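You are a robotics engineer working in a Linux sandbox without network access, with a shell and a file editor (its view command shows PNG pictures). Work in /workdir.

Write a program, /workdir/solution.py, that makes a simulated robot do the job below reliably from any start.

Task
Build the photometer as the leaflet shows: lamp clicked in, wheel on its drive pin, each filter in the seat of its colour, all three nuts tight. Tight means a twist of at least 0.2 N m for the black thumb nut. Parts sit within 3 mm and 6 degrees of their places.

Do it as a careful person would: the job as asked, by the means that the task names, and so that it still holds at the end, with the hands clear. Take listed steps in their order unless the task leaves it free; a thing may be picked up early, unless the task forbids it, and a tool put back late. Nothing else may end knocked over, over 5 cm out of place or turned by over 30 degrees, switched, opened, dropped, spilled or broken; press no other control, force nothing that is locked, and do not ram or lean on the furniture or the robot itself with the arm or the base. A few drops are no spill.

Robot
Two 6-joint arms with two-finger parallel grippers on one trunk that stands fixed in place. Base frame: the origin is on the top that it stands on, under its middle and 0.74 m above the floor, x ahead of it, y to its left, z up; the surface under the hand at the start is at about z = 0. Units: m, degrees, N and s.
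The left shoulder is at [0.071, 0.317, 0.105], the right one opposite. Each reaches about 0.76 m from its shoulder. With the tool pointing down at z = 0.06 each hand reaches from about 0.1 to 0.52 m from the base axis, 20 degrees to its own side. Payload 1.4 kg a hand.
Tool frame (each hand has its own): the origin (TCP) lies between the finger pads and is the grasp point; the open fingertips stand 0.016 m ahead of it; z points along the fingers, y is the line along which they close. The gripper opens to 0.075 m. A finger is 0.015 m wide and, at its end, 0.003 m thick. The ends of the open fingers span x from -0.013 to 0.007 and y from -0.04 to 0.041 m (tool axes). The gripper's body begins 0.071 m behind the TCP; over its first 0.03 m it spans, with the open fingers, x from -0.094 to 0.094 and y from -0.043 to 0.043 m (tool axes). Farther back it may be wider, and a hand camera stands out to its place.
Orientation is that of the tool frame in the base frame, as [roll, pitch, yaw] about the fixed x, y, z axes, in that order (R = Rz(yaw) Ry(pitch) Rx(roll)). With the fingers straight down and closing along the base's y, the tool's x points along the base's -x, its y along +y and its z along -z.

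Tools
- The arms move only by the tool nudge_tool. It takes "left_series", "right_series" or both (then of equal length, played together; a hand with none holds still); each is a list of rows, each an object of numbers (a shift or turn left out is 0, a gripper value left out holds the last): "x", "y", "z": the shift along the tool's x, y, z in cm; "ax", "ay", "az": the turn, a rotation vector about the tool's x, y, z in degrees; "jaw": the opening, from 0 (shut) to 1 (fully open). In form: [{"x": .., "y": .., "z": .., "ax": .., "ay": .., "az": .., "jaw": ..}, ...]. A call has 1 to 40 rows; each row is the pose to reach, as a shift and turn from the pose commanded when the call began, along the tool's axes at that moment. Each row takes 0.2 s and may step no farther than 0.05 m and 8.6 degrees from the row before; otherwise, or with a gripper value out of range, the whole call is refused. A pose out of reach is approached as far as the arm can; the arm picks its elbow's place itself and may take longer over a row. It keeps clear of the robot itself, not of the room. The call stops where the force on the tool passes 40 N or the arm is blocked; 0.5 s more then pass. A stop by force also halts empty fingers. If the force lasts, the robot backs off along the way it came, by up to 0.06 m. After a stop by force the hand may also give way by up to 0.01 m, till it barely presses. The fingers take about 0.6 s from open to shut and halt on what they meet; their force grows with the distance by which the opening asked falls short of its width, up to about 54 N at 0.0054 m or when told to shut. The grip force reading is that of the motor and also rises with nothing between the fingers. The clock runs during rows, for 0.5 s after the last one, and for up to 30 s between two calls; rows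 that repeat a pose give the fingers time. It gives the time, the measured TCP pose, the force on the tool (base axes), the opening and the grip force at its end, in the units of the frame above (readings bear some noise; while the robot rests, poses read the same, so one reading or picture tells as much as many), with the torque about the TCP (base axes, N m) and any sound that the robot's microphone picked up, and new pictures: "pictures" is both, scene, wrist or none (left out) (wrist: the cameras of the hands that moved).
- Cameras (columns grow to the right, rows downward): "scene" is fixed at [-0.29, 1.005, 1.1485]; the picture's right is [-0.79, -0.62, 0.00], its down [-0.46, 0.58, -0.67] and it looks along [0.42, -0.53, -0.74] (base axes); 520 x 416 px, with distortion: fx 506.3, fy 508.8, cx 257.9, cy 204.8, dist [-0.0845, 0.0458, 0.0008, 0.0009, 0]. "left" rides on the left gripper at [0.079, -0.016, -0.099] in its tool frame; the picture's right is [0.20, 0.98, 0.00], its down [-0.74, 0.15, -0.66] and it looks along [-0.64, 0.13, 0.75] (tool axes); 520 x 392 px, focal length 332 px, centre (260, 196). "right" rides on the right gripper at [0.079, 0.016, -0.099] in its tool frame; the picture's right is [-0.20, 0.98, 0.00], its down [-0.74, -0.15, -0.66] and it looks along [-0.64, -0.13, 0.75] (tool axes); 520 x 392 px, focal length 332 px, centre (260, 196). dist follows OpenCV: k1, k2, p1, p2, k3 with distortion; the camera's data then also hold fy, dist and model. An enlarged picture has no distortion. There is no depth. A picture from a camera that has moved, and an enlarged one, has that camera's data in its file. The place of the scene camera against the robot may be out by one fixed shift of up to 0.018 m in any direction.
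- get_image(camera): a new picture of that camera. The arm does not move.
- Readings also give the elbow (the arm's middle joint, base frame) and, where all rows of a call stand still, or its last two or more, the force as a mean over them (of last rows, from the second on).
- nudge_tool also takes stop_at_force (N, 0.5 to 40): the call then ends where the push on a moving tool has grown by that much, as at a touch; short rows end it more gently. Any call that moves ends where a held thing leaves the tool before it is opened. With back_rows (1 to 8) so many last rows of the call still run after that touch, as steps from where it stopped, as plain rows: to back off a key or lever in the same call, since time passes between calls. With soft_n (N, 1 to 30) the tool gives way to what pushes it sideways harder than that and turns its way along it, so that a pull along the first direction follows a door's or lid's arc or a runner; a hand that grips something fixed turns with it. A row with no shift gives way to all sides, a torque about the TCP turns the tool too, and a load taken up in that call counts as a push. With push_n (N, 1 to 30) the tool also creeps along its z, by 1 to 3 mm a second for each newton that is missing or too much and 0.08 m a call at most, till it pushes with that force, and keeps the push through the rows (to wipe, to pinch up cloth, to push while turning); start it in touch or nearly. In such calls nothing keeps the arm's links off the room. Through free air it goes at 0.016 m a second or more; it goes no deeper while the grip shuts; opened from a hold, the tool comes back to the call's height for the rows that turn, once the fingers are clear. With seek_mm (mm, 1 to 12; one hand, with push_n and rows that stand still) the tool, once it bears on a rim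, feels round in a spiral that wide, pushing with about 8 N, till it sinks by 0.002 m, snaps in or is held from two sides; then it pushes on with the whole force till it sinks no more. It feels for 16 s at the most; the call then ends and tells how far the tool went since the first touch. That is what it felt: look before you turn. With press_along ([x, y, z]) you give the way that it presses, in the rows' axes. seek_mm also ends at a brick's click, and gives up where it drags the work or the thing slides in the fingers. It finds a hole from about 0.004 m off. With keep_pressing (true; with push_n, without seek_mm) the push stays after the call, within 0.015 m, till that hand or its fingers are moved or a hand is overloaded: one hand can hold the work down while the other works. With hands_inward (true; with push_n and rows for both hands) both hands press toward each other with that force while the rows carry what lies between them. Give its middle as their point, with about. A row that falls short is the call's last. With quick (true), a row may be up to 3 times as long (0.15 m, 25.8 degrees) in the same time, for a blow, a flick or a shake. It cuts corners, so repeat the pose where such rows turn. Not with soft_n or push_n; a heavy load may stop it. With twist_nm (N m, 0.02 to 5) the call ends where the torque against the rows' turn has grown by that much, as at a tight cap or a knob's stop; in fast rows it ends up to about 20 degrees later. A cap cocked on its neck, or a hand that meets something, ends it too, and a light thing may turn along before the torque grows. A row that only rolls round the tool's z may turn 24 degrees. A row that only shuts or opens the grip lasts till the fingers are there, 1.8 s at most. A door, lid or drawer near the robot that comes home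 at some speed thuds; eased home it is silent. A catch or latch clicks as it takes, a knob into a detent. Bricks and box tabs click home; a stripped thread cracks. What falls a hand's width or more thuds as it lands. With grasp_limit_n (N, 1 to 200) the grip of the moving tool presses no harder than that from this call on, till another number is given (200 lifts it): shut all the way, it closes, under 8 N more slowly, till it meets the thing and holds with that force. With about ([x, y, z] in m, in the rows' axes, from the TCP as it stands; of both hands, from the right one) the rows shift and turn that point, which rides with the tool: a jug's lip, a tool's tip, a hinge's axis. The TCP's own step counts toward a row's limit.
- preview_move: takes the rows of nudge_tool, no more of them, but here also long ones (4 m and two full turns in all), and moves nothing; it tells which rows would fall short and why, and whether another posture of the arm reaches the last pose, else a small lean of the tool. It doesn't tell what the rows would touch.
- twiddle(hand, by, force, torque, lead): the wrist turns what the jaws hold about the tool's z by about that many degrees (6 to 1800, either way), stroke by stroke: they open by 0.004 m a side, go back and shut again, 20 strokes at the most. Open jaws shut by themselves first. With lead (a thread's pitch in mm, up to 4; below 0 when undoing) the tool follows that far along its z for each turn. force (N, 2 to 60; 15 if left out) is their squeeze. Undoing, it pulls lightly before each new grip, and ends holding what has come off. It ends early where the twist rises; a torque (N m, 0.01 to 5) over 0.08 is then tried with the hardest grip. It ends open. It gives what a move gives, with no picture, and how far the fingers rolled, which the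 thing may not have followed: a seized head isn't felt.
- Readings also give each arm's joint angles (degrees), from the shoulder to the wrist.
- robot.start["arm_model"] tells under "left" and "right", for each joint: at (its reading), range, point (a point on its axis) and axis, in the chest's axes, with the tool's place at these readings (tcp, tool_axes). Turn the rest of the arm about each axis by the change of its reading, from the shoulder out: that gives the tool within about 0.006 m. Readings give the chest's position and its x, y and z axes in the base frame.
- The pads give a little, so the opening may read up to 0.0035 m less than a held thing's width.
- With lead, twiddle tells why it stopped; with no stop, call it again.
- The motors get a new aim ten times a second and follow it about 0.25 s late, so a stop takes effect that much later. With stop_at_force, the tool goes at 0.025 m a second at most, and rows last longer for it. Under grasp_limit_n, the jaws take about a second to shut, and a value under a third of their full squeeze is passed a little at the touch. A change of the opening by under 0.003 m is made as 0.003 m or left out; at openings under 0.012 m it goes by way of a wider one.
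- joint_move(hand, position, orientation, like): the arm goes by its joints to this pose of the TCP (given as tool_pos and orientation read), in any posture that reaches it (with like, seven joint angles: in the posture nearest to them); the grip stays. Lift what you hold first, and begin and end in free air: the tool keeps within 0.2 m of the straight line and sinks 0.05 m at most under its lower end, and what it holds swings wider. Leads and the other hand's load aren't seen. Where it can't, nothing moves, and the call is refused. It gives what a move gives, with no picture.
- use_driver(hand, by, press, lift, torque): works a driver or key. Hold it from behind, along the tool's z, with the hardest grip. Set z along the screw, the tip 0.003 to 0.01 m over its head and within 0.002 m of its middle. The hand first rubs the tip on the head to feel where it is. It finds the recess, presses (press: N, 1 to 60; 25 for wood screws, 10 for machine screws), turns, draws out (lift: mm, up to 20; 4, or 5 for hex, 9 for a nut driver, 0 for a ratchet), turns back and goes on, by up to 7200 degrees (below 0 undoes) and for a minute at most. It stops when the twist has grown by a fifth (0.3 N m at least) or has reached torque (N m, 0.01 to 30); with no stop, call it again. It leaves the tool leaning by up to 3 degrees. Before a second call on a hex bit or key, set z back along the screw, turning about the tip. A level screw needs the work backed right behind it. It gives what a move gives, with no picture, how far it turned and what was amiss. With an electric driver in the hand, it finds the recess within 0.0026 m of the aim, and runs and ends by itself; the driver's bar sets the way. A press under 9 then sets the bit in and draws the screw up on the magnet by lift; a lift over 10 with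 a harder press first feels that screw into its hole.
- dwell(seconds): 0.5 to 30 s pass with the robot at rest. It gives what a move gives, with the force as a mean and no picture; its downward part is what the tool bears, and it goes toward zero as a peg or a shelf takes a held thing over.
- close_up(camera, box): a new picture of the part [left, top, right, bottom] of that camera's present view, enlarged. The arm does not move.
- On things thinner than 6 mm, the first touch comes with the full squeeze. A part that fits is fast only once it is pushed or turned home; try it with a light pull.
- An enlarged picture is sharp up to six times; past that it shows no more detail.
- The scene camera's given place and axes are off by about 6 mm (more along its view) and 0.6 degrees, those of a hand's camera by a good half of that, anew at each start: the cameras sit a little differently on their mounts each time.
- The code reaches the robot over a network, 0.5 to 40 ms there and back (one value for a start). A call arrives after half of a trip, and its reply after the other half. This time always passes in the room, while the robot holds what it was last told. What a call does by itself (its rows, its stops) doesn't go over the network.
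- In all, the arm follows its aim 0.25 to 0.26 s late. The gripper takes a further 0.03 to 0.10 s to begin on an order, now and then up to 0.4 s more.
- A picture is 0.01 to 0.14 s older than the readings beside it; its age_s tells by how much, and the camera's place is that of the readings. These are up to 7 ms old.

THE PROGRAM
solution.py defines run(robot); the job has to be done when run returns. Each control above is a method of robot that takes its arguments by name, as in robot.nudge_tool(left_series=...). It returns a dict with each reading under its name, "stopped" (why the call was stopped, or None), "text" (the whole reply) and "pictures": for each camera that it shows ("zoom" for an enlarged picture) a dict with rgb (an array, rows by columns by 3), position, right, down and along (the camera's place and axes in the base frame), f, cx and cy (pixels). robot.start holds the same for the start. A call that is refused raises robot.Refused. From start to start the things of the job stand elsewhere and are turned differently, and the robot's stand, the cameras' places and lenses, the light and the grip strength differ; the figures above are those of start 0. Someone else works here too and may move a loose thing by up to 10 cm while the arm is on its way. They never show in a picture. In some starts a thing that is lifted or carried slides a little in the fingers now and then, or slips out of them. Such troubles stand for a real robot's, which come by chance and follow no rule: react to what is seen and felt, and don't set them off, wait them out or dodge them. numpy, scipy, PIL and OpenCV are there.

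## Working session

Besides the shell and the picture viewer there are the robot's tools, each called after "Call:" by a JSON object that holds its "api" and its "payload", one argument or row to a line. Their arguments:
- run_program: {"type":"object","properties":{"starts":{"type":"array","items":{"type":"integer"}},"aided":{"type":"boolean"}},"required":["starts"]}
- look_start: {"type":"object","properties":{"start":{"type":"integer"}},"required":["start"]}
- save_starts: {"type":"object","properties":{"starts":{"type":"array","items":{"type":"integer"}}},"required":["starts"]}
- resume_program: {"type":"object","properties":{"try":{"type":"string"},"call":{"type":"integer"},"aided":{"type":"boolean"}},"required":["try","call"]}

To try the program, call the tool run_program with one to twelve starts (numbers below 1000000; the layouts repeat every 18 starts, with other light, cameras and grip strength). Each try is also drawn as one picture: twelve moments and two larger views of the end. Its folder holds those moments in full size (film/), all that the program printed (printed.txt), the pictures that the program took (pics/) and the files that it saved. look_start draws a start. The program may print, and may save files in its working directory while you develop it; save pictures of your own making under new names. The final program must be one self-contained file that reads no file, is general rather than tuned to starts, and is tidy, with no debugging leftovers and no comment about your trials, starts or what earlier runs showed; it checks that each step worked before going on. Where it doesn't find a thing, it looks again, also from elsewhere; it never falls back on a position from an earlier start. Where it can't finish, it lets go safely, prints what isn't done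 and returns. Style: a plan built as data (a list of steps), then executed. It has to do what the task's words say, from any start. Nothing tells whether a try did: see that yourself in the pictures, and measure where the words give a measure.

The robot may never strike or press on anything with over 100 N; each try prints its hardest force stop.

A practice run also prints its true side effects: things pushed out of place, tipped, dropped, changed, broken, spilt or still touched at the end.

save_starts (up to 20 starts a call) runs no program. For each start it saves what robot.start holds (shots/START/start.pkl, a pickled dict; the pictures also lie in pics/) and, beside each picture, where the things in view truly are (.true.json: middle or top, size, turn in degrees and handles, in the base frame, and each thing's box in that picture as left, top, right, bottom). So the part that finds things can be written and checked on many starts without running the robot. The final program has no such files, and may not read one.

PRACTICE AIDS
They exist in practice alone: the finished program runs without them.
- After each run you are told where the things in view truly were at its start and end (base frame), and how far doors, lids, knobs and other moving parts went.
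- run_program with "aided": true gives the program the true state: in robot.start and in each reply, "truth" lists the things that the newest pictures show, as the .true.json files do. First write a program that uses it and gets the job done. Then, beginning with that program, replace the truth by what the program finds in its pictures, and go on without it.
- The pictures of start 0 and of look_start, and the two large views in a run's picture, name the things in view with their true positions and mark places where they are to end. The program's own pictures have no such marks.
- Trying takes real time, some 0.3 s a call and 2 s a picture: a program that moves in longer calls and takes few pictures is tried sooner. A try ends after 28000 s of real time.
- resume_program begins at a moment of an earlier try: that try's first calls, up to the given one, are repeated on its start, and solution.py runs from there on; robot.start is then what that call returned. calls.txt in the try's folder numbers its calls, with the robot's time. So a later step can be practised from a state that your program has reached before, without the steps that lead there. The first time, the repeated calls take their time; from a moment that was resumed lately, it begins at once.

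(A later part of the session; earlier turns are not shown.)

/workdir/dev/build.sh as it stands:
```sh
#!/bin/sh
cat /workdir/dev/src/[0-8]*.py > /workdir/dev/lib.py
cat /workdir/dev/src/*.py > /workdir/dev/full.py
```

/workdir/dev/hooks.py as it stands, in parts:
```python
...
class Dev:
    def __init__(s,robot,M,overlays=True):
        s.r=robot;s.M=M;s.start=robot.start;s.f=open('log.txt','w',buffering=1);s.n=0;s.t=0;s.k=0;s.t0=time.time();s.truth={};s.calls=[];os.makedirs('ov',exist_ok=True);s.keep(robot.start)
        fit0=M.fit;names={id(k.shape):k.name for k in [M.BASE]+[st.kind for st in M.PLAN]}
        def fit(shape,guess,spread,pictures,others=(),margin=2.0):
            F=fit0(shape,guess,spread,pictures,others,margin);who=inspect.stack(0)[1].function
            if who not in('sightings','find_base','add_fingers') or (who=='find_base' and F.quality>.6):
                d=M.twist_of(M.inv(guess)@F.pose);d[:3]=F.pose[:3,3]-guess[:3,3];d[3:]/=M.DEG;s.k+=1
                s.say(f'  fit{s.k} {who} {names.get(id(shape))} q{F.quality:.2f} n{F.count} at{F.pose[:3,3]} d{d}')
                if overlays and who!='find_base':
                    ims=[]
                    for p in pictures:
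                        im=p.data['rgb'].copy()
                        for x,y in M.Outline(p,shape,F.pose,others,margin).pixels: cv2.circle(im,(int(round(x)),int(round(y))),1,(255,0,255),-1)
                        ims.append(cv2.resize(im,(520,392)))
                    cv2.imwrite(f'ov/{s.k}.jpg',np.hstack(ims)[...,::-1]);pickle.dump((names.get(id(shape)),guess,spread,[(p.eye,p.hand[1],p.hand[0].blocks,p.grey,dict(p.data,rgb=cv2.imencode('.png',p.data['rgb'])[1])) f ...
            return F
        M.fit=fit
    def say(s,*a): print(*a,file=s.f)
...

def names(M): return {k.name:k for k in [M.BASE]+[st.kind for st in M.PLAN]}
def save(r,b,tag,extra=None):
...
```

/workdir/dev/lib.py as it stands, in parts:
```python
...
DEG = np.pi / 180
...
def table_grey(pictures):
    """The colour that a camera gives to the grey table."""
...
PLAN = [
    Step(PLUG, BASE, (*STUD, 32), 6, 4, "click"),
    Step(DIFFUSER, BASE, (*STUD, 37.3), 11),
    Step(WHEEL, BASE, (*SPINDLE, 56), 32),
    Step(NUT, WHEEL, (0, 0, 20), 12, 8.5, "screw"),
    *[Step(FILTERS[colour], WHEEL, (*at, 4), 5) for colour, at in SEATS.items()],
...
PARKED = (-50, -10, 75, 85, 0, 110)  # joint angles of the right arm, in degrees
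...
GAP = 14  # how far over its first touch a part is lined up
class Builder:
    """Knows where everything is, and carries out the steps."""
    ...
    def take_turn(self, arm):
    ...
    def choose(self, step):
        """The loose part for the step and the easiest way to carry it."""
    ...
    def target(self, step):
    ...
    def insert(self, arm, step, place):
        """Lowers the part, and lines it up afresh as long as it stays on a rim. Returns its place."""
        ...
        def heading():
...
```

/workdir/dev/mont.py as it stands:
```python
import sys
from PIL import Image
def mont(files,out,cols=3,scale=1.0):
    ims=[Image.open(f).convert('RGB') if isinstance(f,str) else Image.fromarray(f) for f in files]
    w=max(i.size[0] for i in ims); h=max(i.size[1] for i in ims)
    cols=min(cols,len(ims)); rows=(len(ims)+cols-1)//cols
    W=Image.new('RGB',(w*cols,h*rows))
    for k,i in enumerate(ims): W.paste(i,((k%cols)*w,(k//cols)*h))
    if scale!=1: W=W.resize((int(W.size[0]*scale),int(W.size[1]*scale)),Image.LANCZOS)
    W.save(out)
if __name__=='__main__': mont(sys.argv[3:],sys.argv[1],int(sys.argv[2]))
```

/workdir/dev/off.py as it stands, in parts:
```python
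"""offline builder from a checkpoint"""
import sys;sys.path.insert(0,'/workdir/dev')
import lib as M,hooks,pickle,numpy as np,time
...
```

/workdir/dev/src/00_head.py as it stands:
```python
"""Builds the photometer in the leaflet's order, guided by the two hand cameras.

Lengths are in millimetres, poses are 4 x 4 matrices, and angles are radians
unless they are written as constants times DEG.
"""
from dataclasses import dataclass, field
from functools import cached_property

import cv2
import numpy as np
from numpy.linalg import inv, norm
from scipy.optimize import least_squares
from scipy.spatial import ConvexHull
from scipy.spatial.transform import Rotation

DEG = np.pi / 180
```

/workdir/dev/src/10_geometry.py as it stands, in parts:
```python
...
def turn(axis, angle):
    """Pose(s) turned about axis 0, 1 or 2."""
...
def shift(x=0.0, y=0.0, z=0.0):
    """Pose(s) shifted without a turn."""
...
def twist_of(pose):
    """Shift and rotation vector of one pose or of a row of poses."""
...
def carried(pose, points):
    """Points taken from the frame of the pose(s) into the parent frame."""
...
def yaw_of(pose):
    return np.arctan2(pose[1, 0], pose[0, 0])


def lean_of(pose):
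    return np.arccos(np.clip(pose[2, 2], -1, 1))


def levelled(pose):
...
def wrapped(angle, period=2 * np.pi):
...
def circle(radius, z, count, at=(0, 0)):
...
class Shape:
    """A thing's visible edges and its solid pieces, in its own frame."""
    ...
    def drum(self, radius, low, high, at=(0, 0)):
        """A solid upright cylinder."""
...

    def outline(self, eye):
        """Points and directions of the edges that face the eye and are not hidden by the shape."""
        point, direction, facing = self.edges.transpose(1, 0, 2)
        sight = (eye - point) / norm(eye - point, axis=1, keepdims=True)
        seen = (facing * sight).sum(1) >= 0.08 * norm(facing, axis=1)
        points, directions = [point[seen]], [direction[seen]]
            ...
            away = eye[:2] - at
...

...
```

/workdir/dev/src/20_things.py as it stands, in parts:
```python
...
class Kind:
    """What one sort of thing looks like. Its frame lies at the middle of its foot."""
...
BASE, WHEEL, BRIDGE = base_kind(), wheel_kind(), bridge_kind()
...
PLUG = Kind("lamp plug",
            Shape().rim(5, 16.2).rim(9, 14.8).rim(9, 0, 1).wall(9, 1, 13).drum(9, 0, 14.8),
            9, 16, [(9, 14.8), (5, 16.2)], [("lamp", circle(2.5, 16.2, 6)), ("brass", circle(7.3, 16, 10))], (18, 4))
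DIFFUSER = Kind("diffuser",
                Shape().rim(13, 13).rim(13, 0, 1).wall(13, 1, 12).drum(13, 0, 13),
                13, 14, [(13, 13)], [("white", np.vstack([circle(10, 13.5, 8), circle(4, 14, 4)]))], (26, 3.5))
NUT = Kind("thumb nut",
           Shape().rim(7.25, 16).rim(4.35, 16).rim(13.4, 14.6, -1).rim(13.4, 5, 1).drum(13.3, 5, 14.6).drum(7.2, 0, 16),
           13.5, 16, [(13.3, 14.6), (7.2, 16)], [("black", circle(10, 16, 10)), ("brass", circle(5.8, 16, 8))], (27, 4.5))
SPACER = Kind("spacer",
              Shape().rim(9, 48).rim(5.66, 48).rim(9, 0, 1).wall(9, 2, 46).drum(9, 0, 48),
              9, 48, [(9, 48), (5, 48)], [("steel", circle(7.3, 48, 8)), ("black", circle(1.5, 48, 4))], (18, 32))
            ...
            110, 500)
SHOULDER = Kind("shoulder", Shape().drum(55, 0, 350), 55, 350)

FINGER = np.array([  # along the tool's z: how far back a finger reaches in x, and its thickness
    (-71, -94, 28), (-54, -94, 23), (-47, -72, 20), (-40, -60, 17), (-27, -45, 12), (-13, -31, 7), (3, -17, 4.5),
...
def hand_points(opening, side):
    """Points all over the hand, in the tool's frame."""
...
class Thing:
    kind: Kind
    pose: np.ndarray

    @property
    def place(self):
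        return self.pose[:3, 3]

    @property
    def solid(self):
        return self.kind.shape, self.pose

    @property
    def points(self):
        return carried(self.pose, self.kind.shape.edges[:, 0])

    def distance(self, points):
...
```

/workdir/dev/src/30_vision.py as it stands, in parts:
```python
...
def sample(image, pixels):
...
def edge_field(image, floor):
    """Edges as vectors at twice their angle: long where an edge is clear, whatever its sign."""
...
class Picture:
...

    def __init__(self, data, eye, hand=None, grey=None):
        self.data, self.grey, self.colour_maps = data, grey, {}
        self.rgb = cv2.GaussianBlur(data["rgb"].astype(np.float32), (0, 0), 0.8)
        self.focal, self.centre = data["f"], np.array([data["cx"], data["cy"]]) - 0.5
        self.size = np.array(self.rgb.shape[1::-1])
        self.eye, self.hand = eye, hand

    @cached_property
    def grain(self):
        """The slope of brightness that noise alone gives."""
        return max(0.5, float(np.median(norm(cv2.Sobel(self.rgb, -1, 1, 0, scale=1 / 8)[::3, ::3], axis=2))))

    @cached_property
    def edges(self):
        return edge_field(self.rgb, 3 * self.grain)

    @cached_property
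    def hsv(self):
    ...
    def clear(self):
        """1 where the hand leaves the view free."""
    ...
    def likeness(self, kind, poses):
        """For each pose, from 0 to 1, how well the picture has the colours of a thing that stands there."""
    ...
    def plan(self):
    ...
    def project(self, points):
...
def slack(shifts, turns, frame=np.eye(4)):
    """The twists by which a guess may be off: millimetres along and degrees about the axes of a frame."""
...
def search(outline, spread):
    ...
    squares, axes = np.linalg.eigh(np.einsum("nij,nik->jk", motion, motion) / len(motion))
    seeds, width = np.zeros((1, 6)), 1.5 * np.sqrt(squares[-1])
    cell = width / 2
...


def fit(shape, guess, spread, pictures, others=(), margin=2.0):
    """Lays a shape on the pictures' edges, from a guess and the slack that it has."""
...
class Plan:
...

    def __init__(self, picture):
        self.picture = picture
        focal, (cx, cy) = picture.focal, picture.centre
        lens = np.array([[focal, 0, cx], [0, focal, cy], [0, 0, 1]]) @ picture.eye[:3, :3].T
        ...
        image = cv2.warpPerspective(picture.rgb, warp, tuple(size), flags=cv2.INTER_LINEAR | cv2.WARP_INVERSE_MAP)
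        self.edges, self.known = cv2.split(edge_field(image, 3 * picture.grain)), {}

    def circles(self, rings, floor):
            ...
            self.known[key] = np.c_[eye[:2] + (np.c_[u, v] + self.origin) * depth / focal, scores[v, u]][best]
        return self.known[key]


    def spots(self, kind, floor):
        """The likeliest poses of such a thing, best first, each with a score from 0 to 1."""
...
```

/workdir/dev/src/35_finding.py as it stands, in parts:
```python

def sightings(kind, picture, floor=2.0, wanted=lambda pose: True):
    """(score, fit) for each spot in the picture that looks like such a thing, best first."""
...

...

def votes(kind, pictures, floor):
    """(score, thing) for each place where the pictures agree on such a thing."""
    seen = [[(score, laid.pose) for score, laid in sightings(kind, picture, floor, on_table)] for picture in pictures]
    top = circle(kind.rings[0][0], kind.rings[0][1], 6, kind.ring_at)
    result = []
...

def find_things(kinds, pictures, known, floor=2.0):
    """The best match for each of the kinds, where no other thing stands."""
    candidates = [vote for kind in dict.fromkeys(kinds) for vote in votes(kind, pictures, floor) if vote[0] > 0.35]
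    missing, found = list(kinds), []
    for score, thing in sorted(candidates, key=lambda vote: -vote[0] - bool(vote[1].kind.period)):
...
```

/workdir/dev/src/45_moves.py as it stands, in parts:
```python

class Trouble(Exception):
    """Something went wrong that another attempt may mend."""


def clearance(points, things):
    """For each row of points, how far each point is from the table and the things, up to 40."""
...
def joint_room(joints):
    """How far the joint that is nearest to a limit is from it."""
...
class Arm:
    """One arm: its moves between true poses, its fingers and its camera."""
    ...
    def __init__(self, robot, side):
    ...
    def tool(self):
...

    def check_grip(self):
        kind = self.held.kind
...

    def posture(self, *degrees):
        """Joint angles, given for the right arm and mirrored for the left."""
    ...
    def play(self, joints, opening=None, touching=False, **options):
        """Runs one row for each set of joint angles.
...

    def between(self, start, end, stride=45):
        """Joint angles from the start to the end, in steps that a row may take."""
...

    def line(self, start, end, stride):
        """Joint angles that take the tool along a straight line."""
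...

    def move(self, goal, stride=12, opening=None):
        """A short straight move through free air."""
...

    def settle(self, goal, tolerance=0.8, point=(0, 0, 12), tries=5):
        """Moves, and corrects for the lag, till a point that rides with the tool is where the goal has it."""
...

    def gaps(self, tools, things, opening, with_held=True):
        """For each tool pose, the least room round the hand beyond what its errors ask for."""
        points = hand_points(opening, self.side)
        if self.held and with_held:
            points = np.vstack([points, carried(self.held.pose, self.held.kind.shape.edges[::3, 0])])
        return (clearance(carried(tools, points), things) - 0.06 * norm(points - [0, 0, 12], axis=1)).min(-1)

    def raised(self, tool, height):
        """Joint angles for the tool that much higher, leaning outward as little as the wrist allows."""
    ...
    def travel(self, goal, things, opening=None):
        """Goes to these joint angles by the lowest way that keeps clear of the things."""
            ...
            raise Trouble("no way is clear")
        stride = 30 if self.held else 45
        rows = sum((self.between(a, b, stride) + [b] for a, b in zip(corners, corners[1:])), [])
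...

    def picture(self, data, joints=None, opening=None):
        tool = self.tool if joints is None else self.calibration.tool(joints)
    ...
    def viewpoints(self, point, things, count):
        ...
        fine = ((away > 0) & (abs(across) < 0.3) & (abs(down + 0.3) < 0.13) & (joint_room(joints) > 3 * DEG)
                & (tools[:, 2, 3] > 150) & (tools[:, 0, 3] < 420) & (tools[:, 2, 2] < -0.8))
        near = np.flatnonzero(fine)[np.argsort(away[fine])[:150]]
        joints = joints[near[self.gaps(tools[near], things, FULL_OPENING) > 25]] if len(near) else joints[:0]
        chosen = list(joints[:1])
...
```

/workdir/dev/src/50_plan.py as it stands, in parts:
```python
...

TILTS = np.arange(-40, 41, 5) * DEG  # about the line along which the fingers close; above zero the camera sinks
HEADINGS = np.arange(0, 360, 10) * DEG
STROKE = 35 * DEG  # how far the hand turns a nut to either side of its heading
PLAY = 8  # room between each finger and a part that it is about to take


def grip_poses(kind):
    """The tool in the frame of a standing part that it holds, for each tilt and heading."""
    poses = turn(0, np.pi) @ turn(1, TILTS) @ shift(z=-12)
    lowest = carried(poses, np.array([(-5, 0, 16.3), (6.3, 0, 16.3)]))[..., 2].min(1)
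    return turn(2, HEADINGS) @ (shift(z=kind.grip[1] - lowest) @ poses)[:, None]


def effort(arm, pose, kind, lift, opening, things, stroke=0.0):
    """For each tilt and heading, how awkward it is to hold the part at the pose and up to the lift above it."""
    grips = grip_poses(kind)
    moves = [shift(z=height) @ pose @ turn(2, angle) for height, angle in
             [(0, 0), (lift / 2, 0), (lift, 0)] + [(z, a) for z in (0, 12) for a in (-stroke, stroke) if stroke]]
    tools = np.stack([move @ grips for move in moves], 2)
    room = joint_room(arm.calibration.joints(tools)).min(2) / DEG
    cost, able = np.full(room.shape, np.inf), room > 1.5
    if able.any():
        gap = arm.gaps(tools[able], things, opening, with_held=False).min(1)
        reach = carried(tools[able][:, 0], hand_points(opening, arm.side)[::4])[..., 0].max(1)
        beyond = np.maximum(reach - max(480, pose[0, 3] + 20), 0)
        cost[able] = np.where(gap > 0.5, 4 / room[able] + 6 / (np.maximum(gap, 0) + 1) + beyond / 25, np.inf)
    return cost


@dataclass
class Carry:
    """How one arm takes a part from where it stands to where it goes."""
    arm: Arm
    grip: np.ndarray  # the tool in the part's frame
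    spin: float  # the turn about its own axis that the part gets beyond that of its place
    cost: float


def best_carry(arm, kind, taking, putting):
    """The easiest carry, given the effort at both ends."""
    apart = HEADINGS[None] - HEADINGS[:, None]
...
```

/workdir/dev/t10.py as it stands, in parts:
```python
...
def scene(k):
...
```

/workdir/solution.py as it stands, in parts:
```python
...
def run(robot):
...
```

View /workdir/v/a.png

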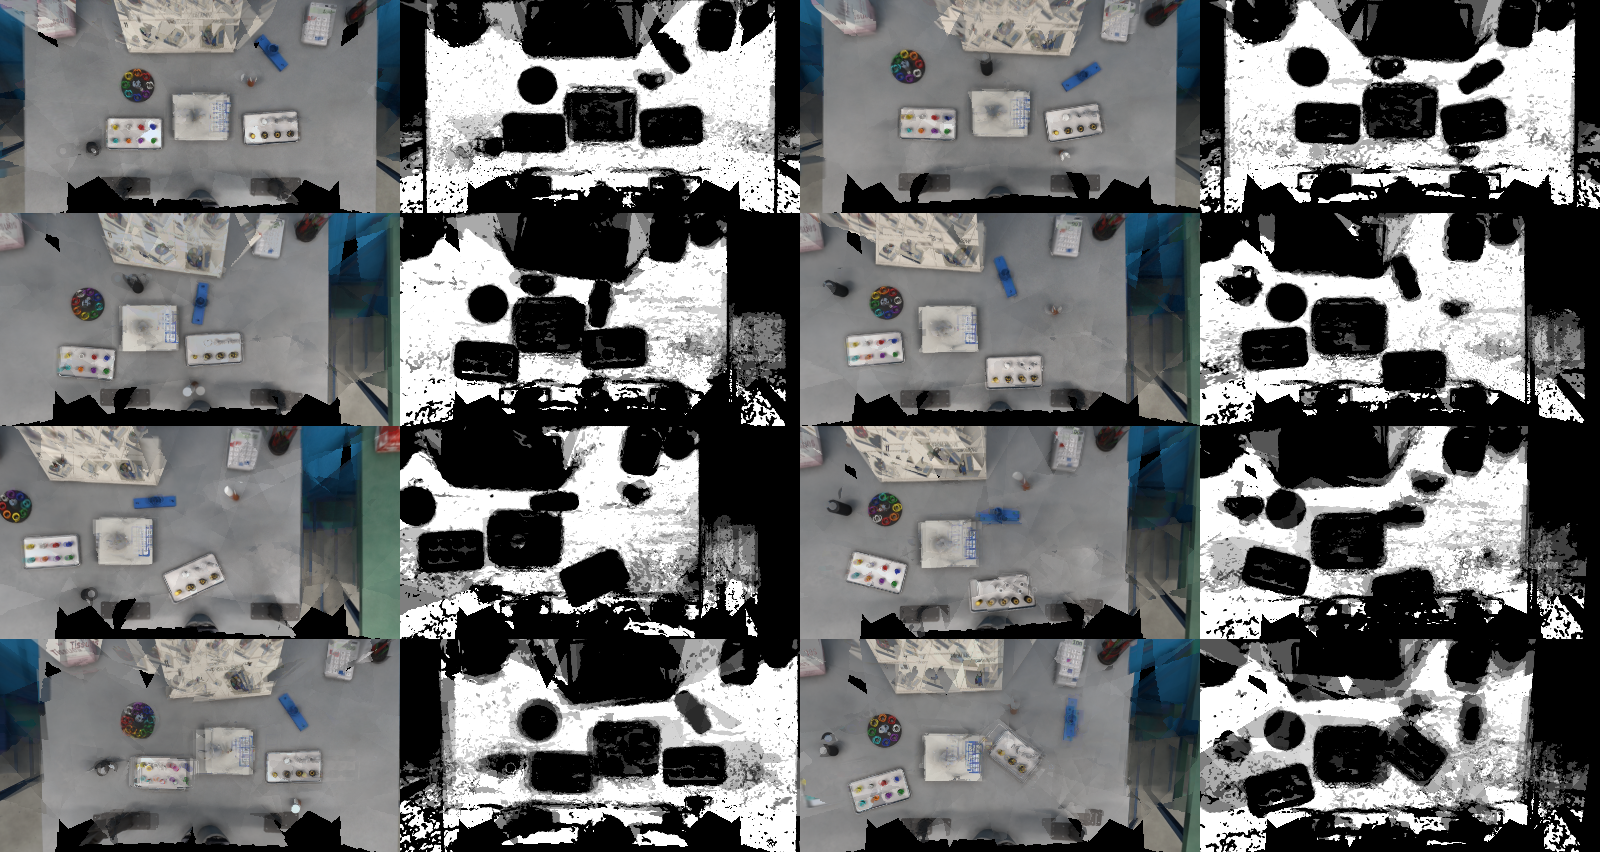

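```bash
cd /workdir/dev; cp -r src src_v1; python3 - <<'E'
def sub(path,old,new,count=1):
    s=open(path).read();assert old in s,(path,old[:60]);open(path,'w').write(s.replace(old,new,count))
def between(path,a,b,new):
    s=open(path).read();i=s.index(a);j=s.index(b,i) if b else len(s);open(path,'w').write(s[:i]+new+s[j:])
open('ed.py','w').write('''def sub(path,old,new,count=1):
    path='/workdir/dev/src/'+path;s=open(path).read();assert old in s,(path,old[:60]);open(path,'w').write(s.replace(old,new,count))
def between(path,a,b,new):
    path='/workdir/dev/src/'+path;s=open(path).read();i=s.index(a);j=s.index(b,i) if b else len(s);open(path,'w').write(s[:i]+new+s[j:])
''')
P='src/30_vision.py'
between(P,'    def __init__(self, data, eye, hand=None','    @cached_property\n    def grain','''    def __init__(self, data, eye, hand=None, grey=None):
        self.data, self.grey, self.colour_maps = data, grey, {}
        self.focal, self.centre = data["f"], np.array([data["cx"], data["cy"]]) - 0.5
        self.size = np.array(data["rgb"].shape[1::-1])
        self.eye, self.hand = eye, hand

    def forget(self):
        """Frees the memory that all that was worked out from the picture takes."""
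        self.colour_maps.clear()
        for name in ("rgb", "edges", "hsv", "plan"):
            vars(self).pop(name, None)

    @cached_property
    def rgb(self):
        return cv2.GaussianBlur(self.data["rgb"].astype(np.float32), (0, 0), 0.8)

''')
sub(P,'''    seeds, width = np.zeros((1, 6)), 1.5 * np.sqrt(squares[-1])''','''    squares = abs(squares)
    seeds, width = np.zeros((1, 6)), 1.5 * np.sqrt(squares[-1])''')
sub(P,'''        return self.known[key]


    def spots''','''        return self.known[key]

    def spots''')
sub(P,'''    def __init__(self, picture):
        self.picture = picture
        focal, (cx, cy)''','''    def __init__(self, picture):
        self.picture, self.known = picture, {}
        focal, (cx, cy)''')
sub(P,'self.edges, self.known = cv2.split(edge_field(image, 3 * picture.grain)), {}','self.edges = cv2.split(edge_field(image, 3 * picture.grain))')
P='src/35_finding.py'
between(P,'def votes(','    top = circle','''def votes(kind, pictures, seen):
    """(score, thing) for each place where the pictures agree on such a thing, given what is seen in each."""
''')
between(P,'def find_things(','    missing, found','''def find_things(kinds, pictures, known, wanted=lambda thing: True):
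    """The best match for each of the kinds among what stands on the table, where no other thing does."""
    seen = {kind: [] for kind in kinds}
    for picture in pictures:
        for kind in seen:
            seen[kind].append(sightings(kind, picture))
        picture.forget()
    candidates = [vote for kind in seen for vote in votes(kind, pictures, seen[kind]) if vote[0] > 0.35 and wanted(vote[1])]
''')
between(P,'def sightings(','def votes(','''# ------------------------------------------------------------ finding things

FLOOR = 2.0  # between the table and the bottom of a tray
TABLE = np.stack(np.meshgrid(np.arange(0, 701, 5.0), np.arange(-850, 851, 5.0), 0.0, indexing="ij"), -1)[:, :, 0]


def on_table(pose):
    return -50 < pose[0, 3] < 720 and abs(pose[1, 3]) < 900


def bare_table(pictures):
    """For each point of TABLE, 1 if most of the pictures that show it show plain grey there."""
    plain = seen = 0
    for picture in pictures:
        _, saturation, brightness = picture.hsv
        smooth = cv2.blur(norm(picture.edges, axis=2), (5, 5)) < 0.3
        pixels = picture.project(TABLE)
        plain += sample(picture.clear * (smooth & (saturation < 0.12) & (abs(brightness - 0.9) < 0.35)), pixels)
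        seen += sample(picture.clear, pixels)
        picture.forget()
    return cv2.medianBlur(np.uint8(plain > 0.55 * seen), 5)


def backdrop(bare, parts):
    """Pillars that stand for the leaflet and for whatever else lies behind the bare table and the parts."""
    free = bare > 0
    for thing in parts:
        free |= thing.distance(TABLE + (0, 0, 2)) < 35
    ends = np.where(free, TABLE[..., 0], 0).max(0)
    return [Thing(PILLAR, shift(x + PILLAR.radius + 5, y)) for x, y in zip(ends[::6], TABLE[0, ::6, 1]) if 450 < x < 680]


def sightings(kind, picture):
    """(score, pose) for each spot in the picture that looks like such a thing, best first."""
    found = []
    for score, pose in picture.plan.spots(kind, FLOOR):
        if score > 0.25 and on_table(pose):
            laid = fit(kind.shape, pose, slack((2, 2, 3), (1, 1, 3)), [picture])
            standing = np.exp(-((laid.pose[2, 3] - FLOOR) / 12) ** 2)
            found.append((laid.quality * picture.likeness(kind, laid.pose[None])[0] * standing, laid.pose))
    return sorted(found, key=lambda each: -each[0])


''')
P='src/20_things.py'
sub(P,'''SHOULDER = Kind("shoulder", Shape().drum(55, 0, 350), 55, 350)
''','''SHOULDER = Kind("shoulder", Shape().drum(55, 0, 350), 55, 350)
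PILLAR = Kind("backdrop", Shape().drum(40, 0, 90).drum(40, 0, 280, (25, 0)), 65, 280)
''')
sub('src/35_finding.py','shift(x + PILLAR.radius + 5, y)','shift(x + 45, y)')
sub(P,'''    kind: Kind
    pose: np.ndarray

''','''    kind: Kind
    pose: np.ndarray
    lost: bool = False  # it is no longer known to be at that pose

''')
sub(P,'''    @property
    def solid(self):''','''    @property
    def upright(self):
        return lean_of(self.pose) < 4 * DEG

    @property
    def solid(self):''')
sub('src/10_geometry.py','return np.arctan2(pose[1, 0], pose[0, 0])','return np.arctan2(pose[..., 1, 0], pose[..., 0, 0])')
sub('src/10_geometry.py','np.clip(pose[2, 2], -1, 1)','np.clip(pose[..., 2, 2], -1, 1)')

P='src/45_moves.py'
between(P,'    def check_grip(self):','    def posture(','''    @property
    def grips(self):
        """Whether the fingers are as far apart as the held part is wide."""
        return abs(self.opening - self.held.kind.grip[0] + 1.5) < 3.5

    def check_grip(self):
        if not self.grips:
            raise Trouble(f"the fingers do not hold the {self.held.kind.name}")

''')
between(P,'    def between(','    def line(','''    def paced(self, joints, stride):
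        """Rows along a path of joint angles, none longer than the stride."""
        poses = self.chain.pose(joints)
        steps = twist_of(inv(poses[:-1]) @ poses[1:])
        length = np.cumsum([0, *np.maximum(norm(steps[:, :3], axis=1) / stride, norm(steps[:, 3:], axis=1) / (8 * DEG))])
        marks = np.linspace(0, length[-1], int(length[-1]) + 2)[1:]
        return list(np.column_stack([np.interp(marks, length, angles) for angles in joints.T]))

    def between(self, start, end, stride):
        return self.paced(np.linspace(start, end, 25), stride)

''')
between(P,'    def move(','    def settle(','''    def run(self, joints, opening=None):
        """Plays rows through free air."""
        if not self.play([*joints, joints[-1]], opening):
            raise Trouble(f"a move was stopped: {self.reply['stopped']}")

    def move(self, goal, stride=12):
        """A short straight move through free air."""
        joints = self.line(self.tool, goal, stride)
        if joint_room(joints).min() < -2 * DEG:
            raise Trouble("a pose is out of reach")
        self.run(joints)

''')
between(P,'    def gaps(','    def raised(','''    def gaps(self, tools, things, opening, with_held=True):
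        """For each tool pose and each point of the hand, the room round it beyond what the arm's errors ask for."""
        points = hand_points(opening, self.side)
        if self.held and with_held:
            points = np.vstack([points, carried(self.held.pose, self.held.kind.shape.edges[::3, 0])])
        return clearance(carried(tools, points), things) - 0.06 * norm(points - [0, 0, 12], axis=1)

''')
between(P,'        stride = 30 if self.held else 45','    def picture(','''        self.run(sum((self.between(a, b, 45) + [b] for a, b in zip(corners, corners[1:])), []), opening)

    def convey(self, goal, things):
        """Carries the held part to a pose: level, away from the backdrop, and as low as the things on the way allow."""
        grip, start = inv(self.held.pose), self.tool @ self.held.pose
        corners = [self.raised(pose @ grip, 0) for pose in (shift(min(0, DEPTH - start[0, 3])) @ start, goal)]
        joints = [self.joints, *self.between(self.joints, corners[0], 10), *self.between(*corners, 10), corners[1]]
        parts = self.calibration.tool(np.array(joints)) @ self.held.pose
        up = np.einsum("nij,nj->ni", parts[:, :3, :3], np.linspace(start[2, :3], goal[2, :3], len(parts)))
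        parts[:, :3, :3] = Rotation.from_rotvec(np.cross(up, [0, 0, 1])).as_matrix() @ parts[:, :3, :3]
        parts[:, 0, 3] = np.minimum(parts[:, 0, 3], np.maximum(DEPTH, np.minimum.accumulate(parts[:, 0, 3])))
        parts[0], parts[-1] = start, goal
        lifts = 25 - carried(parts, self.held.kind.shape.edges[:, 0])[..., 2].min(1)
        lifts[[0, -1]] = np.maximum(lifts[[0, -1]], 0)
        apart = norm(parts[:, None, :2, 3] - parts[:, :2, 3], axis=2)
        movable = [thing for thing in things if thing.kind.height < 200]
        for _ in range(30):
            lifts = (parts[:, 2, 3] + lifts - apart).max(1) - parts[:, 2, 3]
            joints = np.array([self.raised(part @ grip, lift) for part, lift in zip(parts, lifts)])
            lacking = 14 - self.gaps(self.calibration.tool(joints), movable, self.opening).min(1)
            if lacking.max() < 0:
                break
            lifts += np.where(lacking < 0, 0, lacking + 2)
        if lacking.max() > 5 or self.gaps(self.calibration.tool(joints), things, self.opening).min() < -3:
            raise Trouble("no way is clear")
        rise, descent = (np.array([self.raised(pose @ grip, z) for z in np.linspace(0, lift, 12)])
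                         for pose, lift in ((start, lifts[0]), (goal, lifts[-1])))
        self.run([*self.paced(rise, 8), rise[-1], *self.paced(joints, 22), joints[-1], *self.paced(descent[::-1], 8)])
        self.check_grip()

''')
sub(P,'''                & (tools[:, 2, 3] > 150) & (tools[:, 0, 3] < 420) & (tools[:, 2, 2] < -0.8))''','''                & (tools[:, 2, 3] > 150) & (tools[:, 0, 3] < DEPTH + 20) & (tools[:, 2, 2] < -0.8))''')
sub(P,'joints[near[self.gaps(tools[near], things, FULL_OPENING) > 25]]','joints[near[self.gaps(tools[near], things, FULL_OPENING).min(1) > 25]]')
sub(P,'''class Trouble(Exception):
    """Something went wrong that another attempt may mend."""
''','''DEPTH = 400  # how far ahead of the robot the hands go on their way from one place to another


class Trouble(Exception):
    """Something went wrong that another attempt may mend."""


class Stuck(Exception):
    """The job cannot go on."""
''')
P='src/50_plan.py'
between(P,'TILTS = ','','''TILTS = np.arange(-40, 41, 5) * DEG  # about the line along which the fingers close; above zero the camera sinks
ALL_TILTS = np.arange(-180, 180, 5) * DEG
HEADINGS = np.arange(0, 360, 10) * DEG
STROKE = 35 * DEG  # how far the hand must be able to turn a nut to either side of its heading
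PLAY = 8  # room between each finger and a part that it is about to take


def grip_poses(kind, tilts=TILTS):
    """The tool in the frame of a part that it holds, for each tilt and heading."""
    poses = turn(0, np.pi) @ turn(1, tilts) @ shift(z=-12)
    lowest = carried(poses, np.array([(-5, 0, 16.3), (6.3, 0, 16.3)]))[..., 2].min(1)
    heights = np.where(abs(tilts) < 46 * DEG, kind.grip[1] - lowest, min(kind.grip[1] + 4, kind.height - 8))
    return turn(2, HEADINGS) @ (shift(z=heights) @ poses)[:, None]


def effort(arm, pose, grips, lift, opening, things, stroke=0.0):
    """For each of the grips, how awkward it is to hold a part at the pose and up to the lift above it."""
    moves = [(0, 0), (lift / 2, 0), (lift, 0)] + [(z, angle) for z in (0, 12) for angle in (-stroke, stroke) if stroke]
    tools = np.stack([shift(z=z) @ pose @ turn(2, angle) @ grips for z, angle in moves], -3)
    room = joint_room(arm.calibration.joints(tools)).min(-1) / DEG
    cost, able = np.full(room.shape, np.inf), (room > 1.5) & (tools[..., 0, 2, 2] < -0.5)
    upper = hand_points(opening, arm.side)[:, 2] < 0
    for index in zip(*np.nonzero(able)):
        gaps = arm.gaps(tools[index], things, opening, with_held=False)
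        if gaps.min() > 0.5:
            cost[index] = 4 / room[index] + 4 / (gaps.min() + 1) + 15 / (gaps[:, upper].min() + 1)
    return cost


@dataclass
class Carry:
    """How one arm takes a part from where it is to where it goes."""
    cost: float
    arm: Arm
    grip: np.ndarray  # the tool in the part's frame
    spin: float = None  # its turn about its own axis beyond that of its place; None if it is to be set down first


def best_carry(arm, kind, taking, putting):
    """The easiest carry, given the effort at both ends."""
    apart = HEADINGS[None] - HEADINGS[:, None]
    allowed = abs(wrapped(apart, kind.period)) < DEG if kind.period else np.ones(apart.shape, bool)
    cost = (taking[:, :, None] + putting[:, None, :] + np.where(allowed, 0, np.inf)
            + (TILTS[:, None, None] / (20 * DEG)) ** 2)
    tilt, first, second = np.unravel_index(cost.argmin(), cost.shape)
    return Carry(cost.min(), arm, grip_poses(kind)[tilt, first], apart[first, second])
''')
E
python3 - <<'E'
import sys;sys.path.insert(0,'/workdir/dev')
from ed import *
between('50_plan.py','    upper = hand_points','    return cost\n','''    upper = hand_points(opening, arm.side)[:, 2] < 0
    for tilt in np.flatnonzero(able.any(1)):
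        gaps = arm.gaps(tools[tilt, able[tilt]], things, opening, with_held=False).min(1).clip(0)
        rated = 4 / room[tilt, able[tilt]] + 4 / (gaps.min(1) + 1) + 15 / (gaps[:, upper].min(1) + 1)
        cost[tilt, able[tilt]] = np.where(gaps.min(1) > 0.5, rated, np.inf)
''')
sub('50_plan.py','"""For each of the grips, how','"""For each tilt and heading of the grips, how')
E
```

```text
(no output)
```

```bash
cd /workdir/dev; python3 - <<'E'
import sys;sys.path.insert(0,'/workdir/dev')
from ed import *
sub('10_geometry.py','''    def outline(self, eye):''','''    @cached_property
    def points(self):
        """Points all over the shape."""
        return np.vstack([self.edges[::3, 0]] + [circle(radius, z, 10, at) for at, radius, low, high in self.drums
                                                 for z in np.linspace(low, high, 2 + int((high - low) / 20))])

    def outline(self, eye):''')
sub('20_things.py','self.kind.shape.edges[:, 0])','self.kind.shape.points)')
sub('45_moves.py','carried(self.held.pose, self.held.kind.shape.edges[::3, 0])','self.held.points')
sub('45_moves.py','self.held.kind.shape.edges[:, 0])','self.held.kind.shape.points)')
sub('70_builder.py','kind.shape.edges[:, 0])','kind.shape.points)')
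s=open('hooks.py').read()
s=s[:s.index('def names(M)')]+'''def names(M): return {k.name:k for k in [M.BASE,M.POLE,M.SHOULDER,M.PILLAR]+[st.kind for st in M.PLAN]}
def save(r,b,tag,extra=None):
    pk=lambda L:[(t.kind.name,t.pose,t.lost) for t in L]
    st=dict(n=r.n,start=r.start,arms=[(a.calibration,a.grey,a.aim,a.held and (a.held.kind.name,a.held.pose),a.snapped) for a in b.arms],
        arm=b.arms.index(b.arm),bare=b.bare,extra=extra,**{n:pk(getattr(b,n)) for n in('built','loose','fixed','misses')})
    os.makedirs('ck',exist_ok=True);pickle.dump(st,open(f'ck/{tag}.pkl','wb'));r.say(f'== checkpoint {tag} call {r.n} t={r.t:.0f} wall={time.time()-r.t0:.0f}')
def load(r,M,path):
    st=pickle.load(open('/workdir/runs/'+path,'rb'));now=r.start;r.start=st['start'];r.n=st['n'];b=M.Builder(r);K=names(M)
    for a,(c,g,aim,h,sn) in zip(b.arms,st['arms']):
        a.calibration,a.chain,a.grey,a.aim,a.reply,a.snapped=c,c.chain,g,aim,now,sn;a.held=h and M.Thing(K[h[0]],h[1])
    for n in('built','loose','fixed','misses'): setattr(b,n,[M.Thing(K[k],p,l) for k,p,l in st[n]])
    b.arm=b.arms[st['arm']];b.bare=st['bare']
    return b,st['extra']
def drive(robot,M,resume=None,until=99,overlays=True):
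    """M.run with logging and checkpoints"""
    import traceback,sys
    r=Dev(robot,M,overlays);B0=M.Builder;att0=B0.attempt;count={};first=0
    if resume:
        b,first=load(r,M,resume);b.get_bearings=lambda:True;M.Builder=lambda robot:b
    plan=list(M.PLAN);M.PLAN[:]=plan[first:] if resume else plan
    def attempt(b,step):
        i=plan.index(step);k=count[i]=count.get(i,-1)+1
        if i>=until: return True
        save(r,b,f'{i}_{k}',i);r.say('STEP',i,k,step.kind.name)
        try: return att0(b,step)
        except Exception as e:
            where='<'.join(f.name for f in traceback.extract_tb(sys.exc_info()[2])[:0:-1]);r.say('!!',i,k,repr(e),where);print(f'[{i}.{k} call {r.n} {where}]',end=' ');raise
    B0.attempt=attempt
    try: M.run(r)
    finally: print(f't={r.t:.0f} wall={time.time()-r.t0:.0f} calls={r.n}')
'''
s=s.replace("s.r=robot;s.M=M;","s.r=robot;s.M=M;s.Refused=robot.Refused;")
open('hooks.py','w').write(s)
E
sh build.sh; cat > t18.py <<'E'
import sys
from t10 import *
class R: pass
def fake_play(self,joints,opening=None,touching=False,**o):
    T=self.chain.pose(np.array(joints));self.path=self.calibration.tool(np.array(joints));self.lim=joint_room(np.array(joints)).min()/DEG;T=T[-1]
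    self.reply=dict(self.reply,**{self.side+'_tool_pos':T[:3,3]/1000,self.side+'_orientation':Rotation.from_matrix(T[:3,:3]).as_euler('xyz',degrees=True)},stopped=None)
    if opening is not None: self.reply[self.side+'_opening']=np.ravel(opening)[-1]/1000
    return True
Arm.play=fake_play
for k in map(int,sys.argv[1:]):
    st,S,base,things=scene(k);r=R();r.start=st;b=Builder(r);t=time.time()
    for h in('left','right'):
        P=[s['pic'] for s in S if s['h']==h];g=table_grey(P)
        for p in P:p.grey=g
    loose=[Thing(kk,levelled(T)) for kk,T in things];pl=[l for l in loose if l.kind is PLUG][0];sp=[l for l in loose if l.kind is SPACER];df=[l for l in loose if l.kind is DIFFUSER][0]
    u=min(((s.place-df.place) for s in sp),key=norm)
    b.loose=[l for l in loose if l.kind is not NUT]+[Thing(NUT,shift(*(pl.place+u*i))) for i in(1,2,3)]
    b.built=[Thing(BASE,base)];b.bare=bare_table([s['pic'] for s in S]);bd=backdrop(b.bare,b.loose);b.fixed+=bd;line=f'{k:2} wall{len(bd)}:{min([x.place[0]-45 for x in bd]):.0f}'
    for a in b.arms: a.play([a.posture(*PARKED)])
    for step in PLAN:
      line+=f' {step.kind.name[:3]}'
      try:
        for tr in range(3):
            th,c=b.choose(step);b.take_turn(c.arm);a=c.arm;line+=f":{a.side[0]}{np.arcsin(c.grip[2,0])/-DEG:.0f}"
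            a.travel(a.raised(th.pose@c.grip,60),b.room(),step.kind.grip[0]+16)
            a.play([a.calibration.joints(th.pose@c.grip)],step.kind.grip[0]-1.5);a.held=Thing(step.kind,inv(c.grip));b.loose.remove(th)
            if c.spin is None:
                p=b.resting_place(step);a.convey(shift(z=12)@p,b.room());line+=f'@{p[0,3]:.0f},{p[1,3]:.0f}';a.held=None;b.loose.append(Thing(step.kind,levelled(p)));a.play([a.raised(a.tool,50)])
            else:
                T=b.target(step)@turn(2,c.spin);a.convey(shift(z=step.travel+GAP)@T,b.room());P=a.path@a.held.pose
                line+=f'z{np.median(P[:,2,3]):.0f}'+(f'L{lean_of(P).max()/DEG:.0f}' if lean_of(P).max()>5*DEG else '');a.held=None;b.built.append(Thing(step.kind,T));a.play([a.raised(T@c.grip,step.kind.height-step.kind.grip[1]+8)],40);break
      except (Trouble,Stuck) as e:
        line+=f'!!{e}';b.arm.held=None;b.built.append(Thing(step.kind,b.target(step)));b.arm.play([b.arm.posture(*PARKED)])
    print(line,f'{time.time()-t:.0f}s',flush=True)
E
export OMP_NUM_THREADS=1 OPENBLAS_NUM_THREADS=1; (python3 t18.py 13 0 4 15 16 > /tmp/a.txt 2>&1 &  python3 t18.py 3 11 8 12 1 > /tmp/b.txt 2>&1; wait); cat /tmp/a.txt /tmp/b.txt
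```

```text
13 wall29:535 lam:l-0z44 dif:l-10z48 whe:l35@420,-40:l-5z74 thu:l-0z47 red:l-0z77 ora:l10z35 yel:l-0z26 gre:l-5z43 tea:l-5z35 blu:l5z59 pur:l5z46 whi:l10z56 spa:l10z25 spa:l10z31 bri:l-0z113 thu:l5z25 thu:l5z30 via:r-5@390,-100:l20z25 hoo:l15z74 69s
 0 wall34:550 lam:l-0z49 dif:l-0z48 whe:l5z61 thu:l-0z55 red:l-0z41 ora:l10z34 yel:l-0z24 gre:l-5z31 tea:l5z33 blu:l5z44 pur:l5z37 whi:l-0z45 spa:l15z26 spa:l20z38 bri:r30z51 thu:l5z34 thu:l-0z25 via:l30z25 hoo:l15z25 46s
 4 wall31:560 lam:r-5z45 dif:r-10z46 whe:l10z58 thu:r10z47 red:l10z71 ora:l-0z36 yel:l-5z24 gre:l-10z49 tea:l5z32 blu:l-5z33 pur:l5z50 whi:l10z68 spa:r-15z25 spa:r10z34 bri:r20z70 thu:r15z25 thu:r5z26 via:r15z44 hoo:l25z25 43s
15 wall34:515 lam:r-5z42 dif:r-10z43 whe:l10z39 thu:r10z42 red:l10z69 ora:l10z32 yel:l-5z27 gre:l-10z35 tea:l5z31 blu:l-5z32 pur:l5z46 whi:l10z61 spa:r-20z25L8 spa:r10z25 bri:r10z26 thu:r15z25 thu:r5z27 via:r15z36 hoo!!neither hand can get at the hood 42s
16 wall34:515 lam:l-5z49 dif:l-5z49 whe:l5z97 thu:l-5z48 red:l-0z48 ora:l10z35 yel:l-0z24 gre:l-5z35 tea:l5z29 blu:l5z50 pur:l5z35 whi:l-0z60 spa:l15z26 spa:l10z39 bri:l10z53 thu:l10z25 thu:l5z32 via:l10z46 hoo:l35z103 48s
 3 wall30:535 lam:l-5z40 dif:l-5z49 whe:l5z65 thu:l5z43 red:l-0z52 ora:l10z33 yel:l-0z25 gre:l-5z37 tea:l5z32 blu:l5z50 pur:l5z37 whi:l-0z54 spa:l10z25 spa:l10z31 bri:l30z25 thu:l10z25 thu:l5z25 via:l40z25 hoo:l25z25 45s
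11 wall33:545 lam:l-0z49 dif:l-10z44 whe:l5z59 thu:l-0z47 red:l-0z42 ora:l10z35 yel:l-0z24 gre:l-5z35 tea:l5z29 blu:l5z42 pur:l5z34 whi:l-0z64 spa:l10z25 spa:l10z49 bri:l10z92 thu:l5z25 thu:l-0z34 via:r40z25 hoo:l20z25 50s
 8 wall31:520 lam:r-5z49 dif:r-5z49 whe:r5z88 thu:r-5z55 red:r-0z66 ora:r10z35 yel:r-0z26 gre:r-5z35 tea:r-5z35 blu:r5z44 pur:r5z35 whi:r10z40 spa:r10z42 spa:r10z33 bri:r-0z53 thu:r5z31 thu:r5z29 via:r-30z25 hoo:r20z28 41s
12 wall32:500 lam:r-5z49 dif:r-5z49 whe:l15z52 thu:r-0z48 red:r-5z85L6 ora:r20z36 yel:l-10z24 gre:l-10z46 tea:l10z34 blu:l-5z60 pur:l-5z43 whi:l15z66 spa:r15z25 spa:r10z45 bri:r20z25 thu:r10z25 thu:r5z36 via:r10z25 hoo:l35z25 42s
 1 wall37:535 lam:r-5z41 dif:r-10z44 whe:l15z70 thu:r-0z52 red:r-0z87 ora:r15z50 yel:l-10z24 gre:l10z68 tea:l10z32 blu:l-5z32 pur:l-5z58 whi:l15z69 spa:r15z41 spa:r10z36 bri:r10z77 thu:r10z25 thu:r5z25 via:r10z25 hoo:r20z78 50s
```

```bash
cd /workdir/dev; python3 - <<'E'
from ed import *
sub('35_finding.py','''    ends = np.where(free, TABLE[..., 0], 0).max(0)
''','''    ends = grey_closing(np.where(free, TABLE[..., 0], 0).max(0), 40)
''')
sub('00_head.py','from scipy.optimize','from scipy.ndimage import grey_closing\nfrom scipy.optimize')
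E
sh build.sh; cat > t19.py <<'E'
import sys
from t10 import *
from mont import mont
ims=[]
for k in map(int,sys.argv[1:]):
    st,S,base,things=scene(k)
    for h in('left','right'):
        P=[s['pic'] for s in S if s['h']==h];g=table_grey(P)
        for p in P:p.grey=g
    loose=[Thing(kk,levelled(T)) for kk,T in things];bare=bare_table([s['pic'] for s in S]);im=np.dstack([bare*200]*3)
    for t in backdrop(bare,loose): cv2.circle(im,(int((t.place[1]+850)/5),int(t.place[0]/5)),8,(255,0,0))
    for t in loose: cv2.circle(im,(int((t.place[1]+850)/5),int(t.place[0]/5)),int(t.kind.radius/5),(0,160,255))
    ims.append(im[::-1,::-1].copy())
mont(ims,'/workdir/v/a.png',4)
E
python3 t19.py 0 1 2 3 4 5 6 7 8 9 10 11 12 13 14 15 16 17
```

```text
(no output)
```

View /workdir/v/a.png

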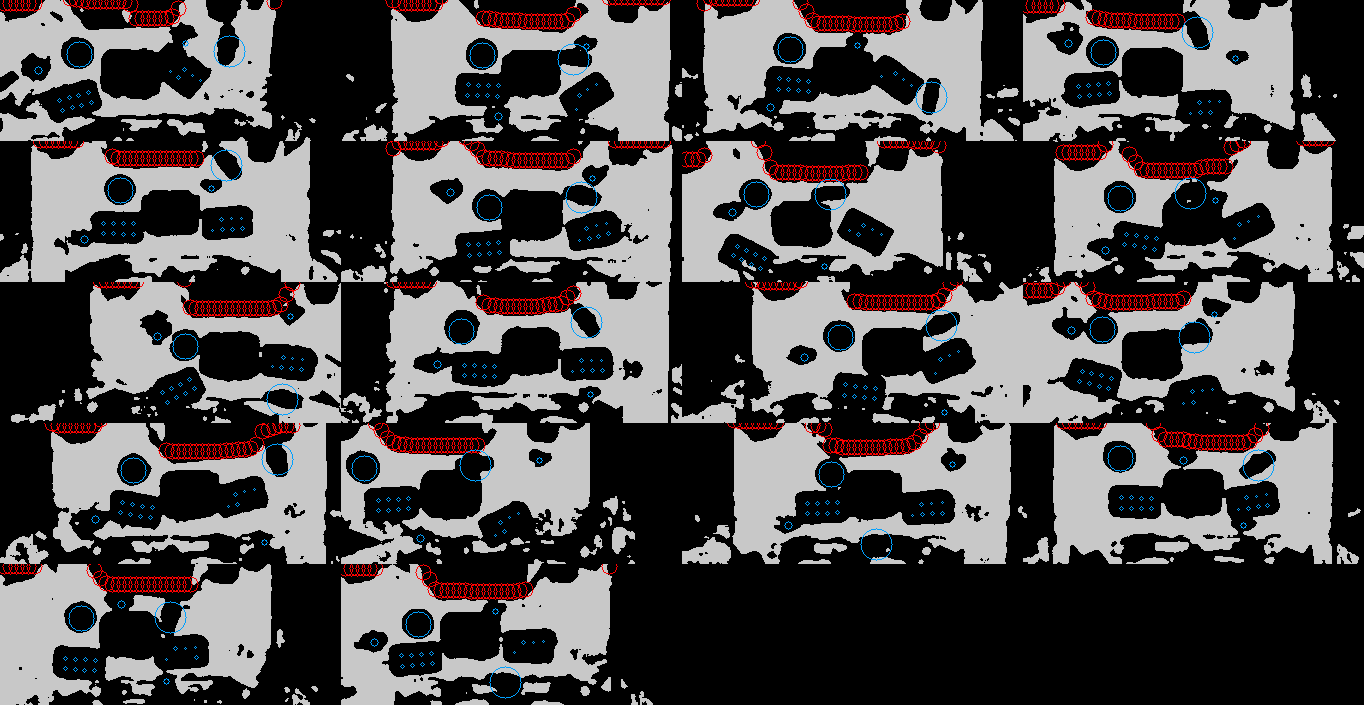

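```bash
cd /workdir/dev; python3 - <<'E'
from ed import *
sub('35_finding.py','shift(x + 45, y)','shift(x + 55, y)')
E
sh build.sh; cat > ../solution.py <<'E'
import sys; sys.path.insert(0,'/workdir/dev')
import lib as M,hooks
def run(robot): hooks.drive(robot,M)
E
cp ../solution.py drive_solution.py
export OMP_NUM_THREADS=1 OPENBLAS_NUM_THREADS=1; (python3 t18.py 15 17 > /tmp/a.txt 2>&1 &  python3 t18.py 2 7 > /tmp/b.txt 2>&1; wait); cat /tmp/a.txt /tmp/b.txt
```

```text
15 wall26:570 lam:r-5z42 dif:r-10z43 whe:l10z39 thu:r10z42 red:l10z69 ora:l10z32 yel:l-5z27 gre:l-10z35 tea:l5z31 blu:l-5z32 pur:l5z46 whi:l10z61 spa:r-20z25L8 spa:r10z25 bri:r15z26 thu:r15z25 thu:r5z27 via:r15z36 hoo:l25z107 37s
17 wall25:530 lam:l-5z49 dif:l-5z47 whe:l5z76 thu:l-5z49 red:l-0z53 ora:l10z35 yel:l-0z24 gre:l-5z35 tea:l5z34 blu:l5z51 pur:l5z41 whi:l-0z64 spa:l15z26 spa:l-15z25 bri:l-5z63 thu:l10z25 thu:l15z25 via:l-10z123L14 hoo:l15z25 37s
 2 wall27:545 lam:l-5z49 dif:r-10z44 whe:l5z56 thu:l20z53 red:l5z78 ora:l-0z28 yel:l-0z24 gre:l-5z44 tea:l5z35 blu:l-0z34 pur:l5z32 whi:l10z66 spa:r25z46 spa:r15z34 bri:r-10z26 thu:r20z26 thu:r10z25 via:r20z91 hoo:l20z25 39s
 7 wall33:520 lam:r-10z45 dif:r-10z47 whe:l5z50 thu:r10z49 red:l5z74 ora:l-0z35 yel:l-5z24 gre:l-10z38 tea:l5z31 blu:l-5z54 pur:l-5!!no way is clear whi:l-0z65 spa:r15z26 spa:r10z44 bri:r15z115 thu:r10z30 thu:r5z31 via:r15z89 hoo:l20z25 47s
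```

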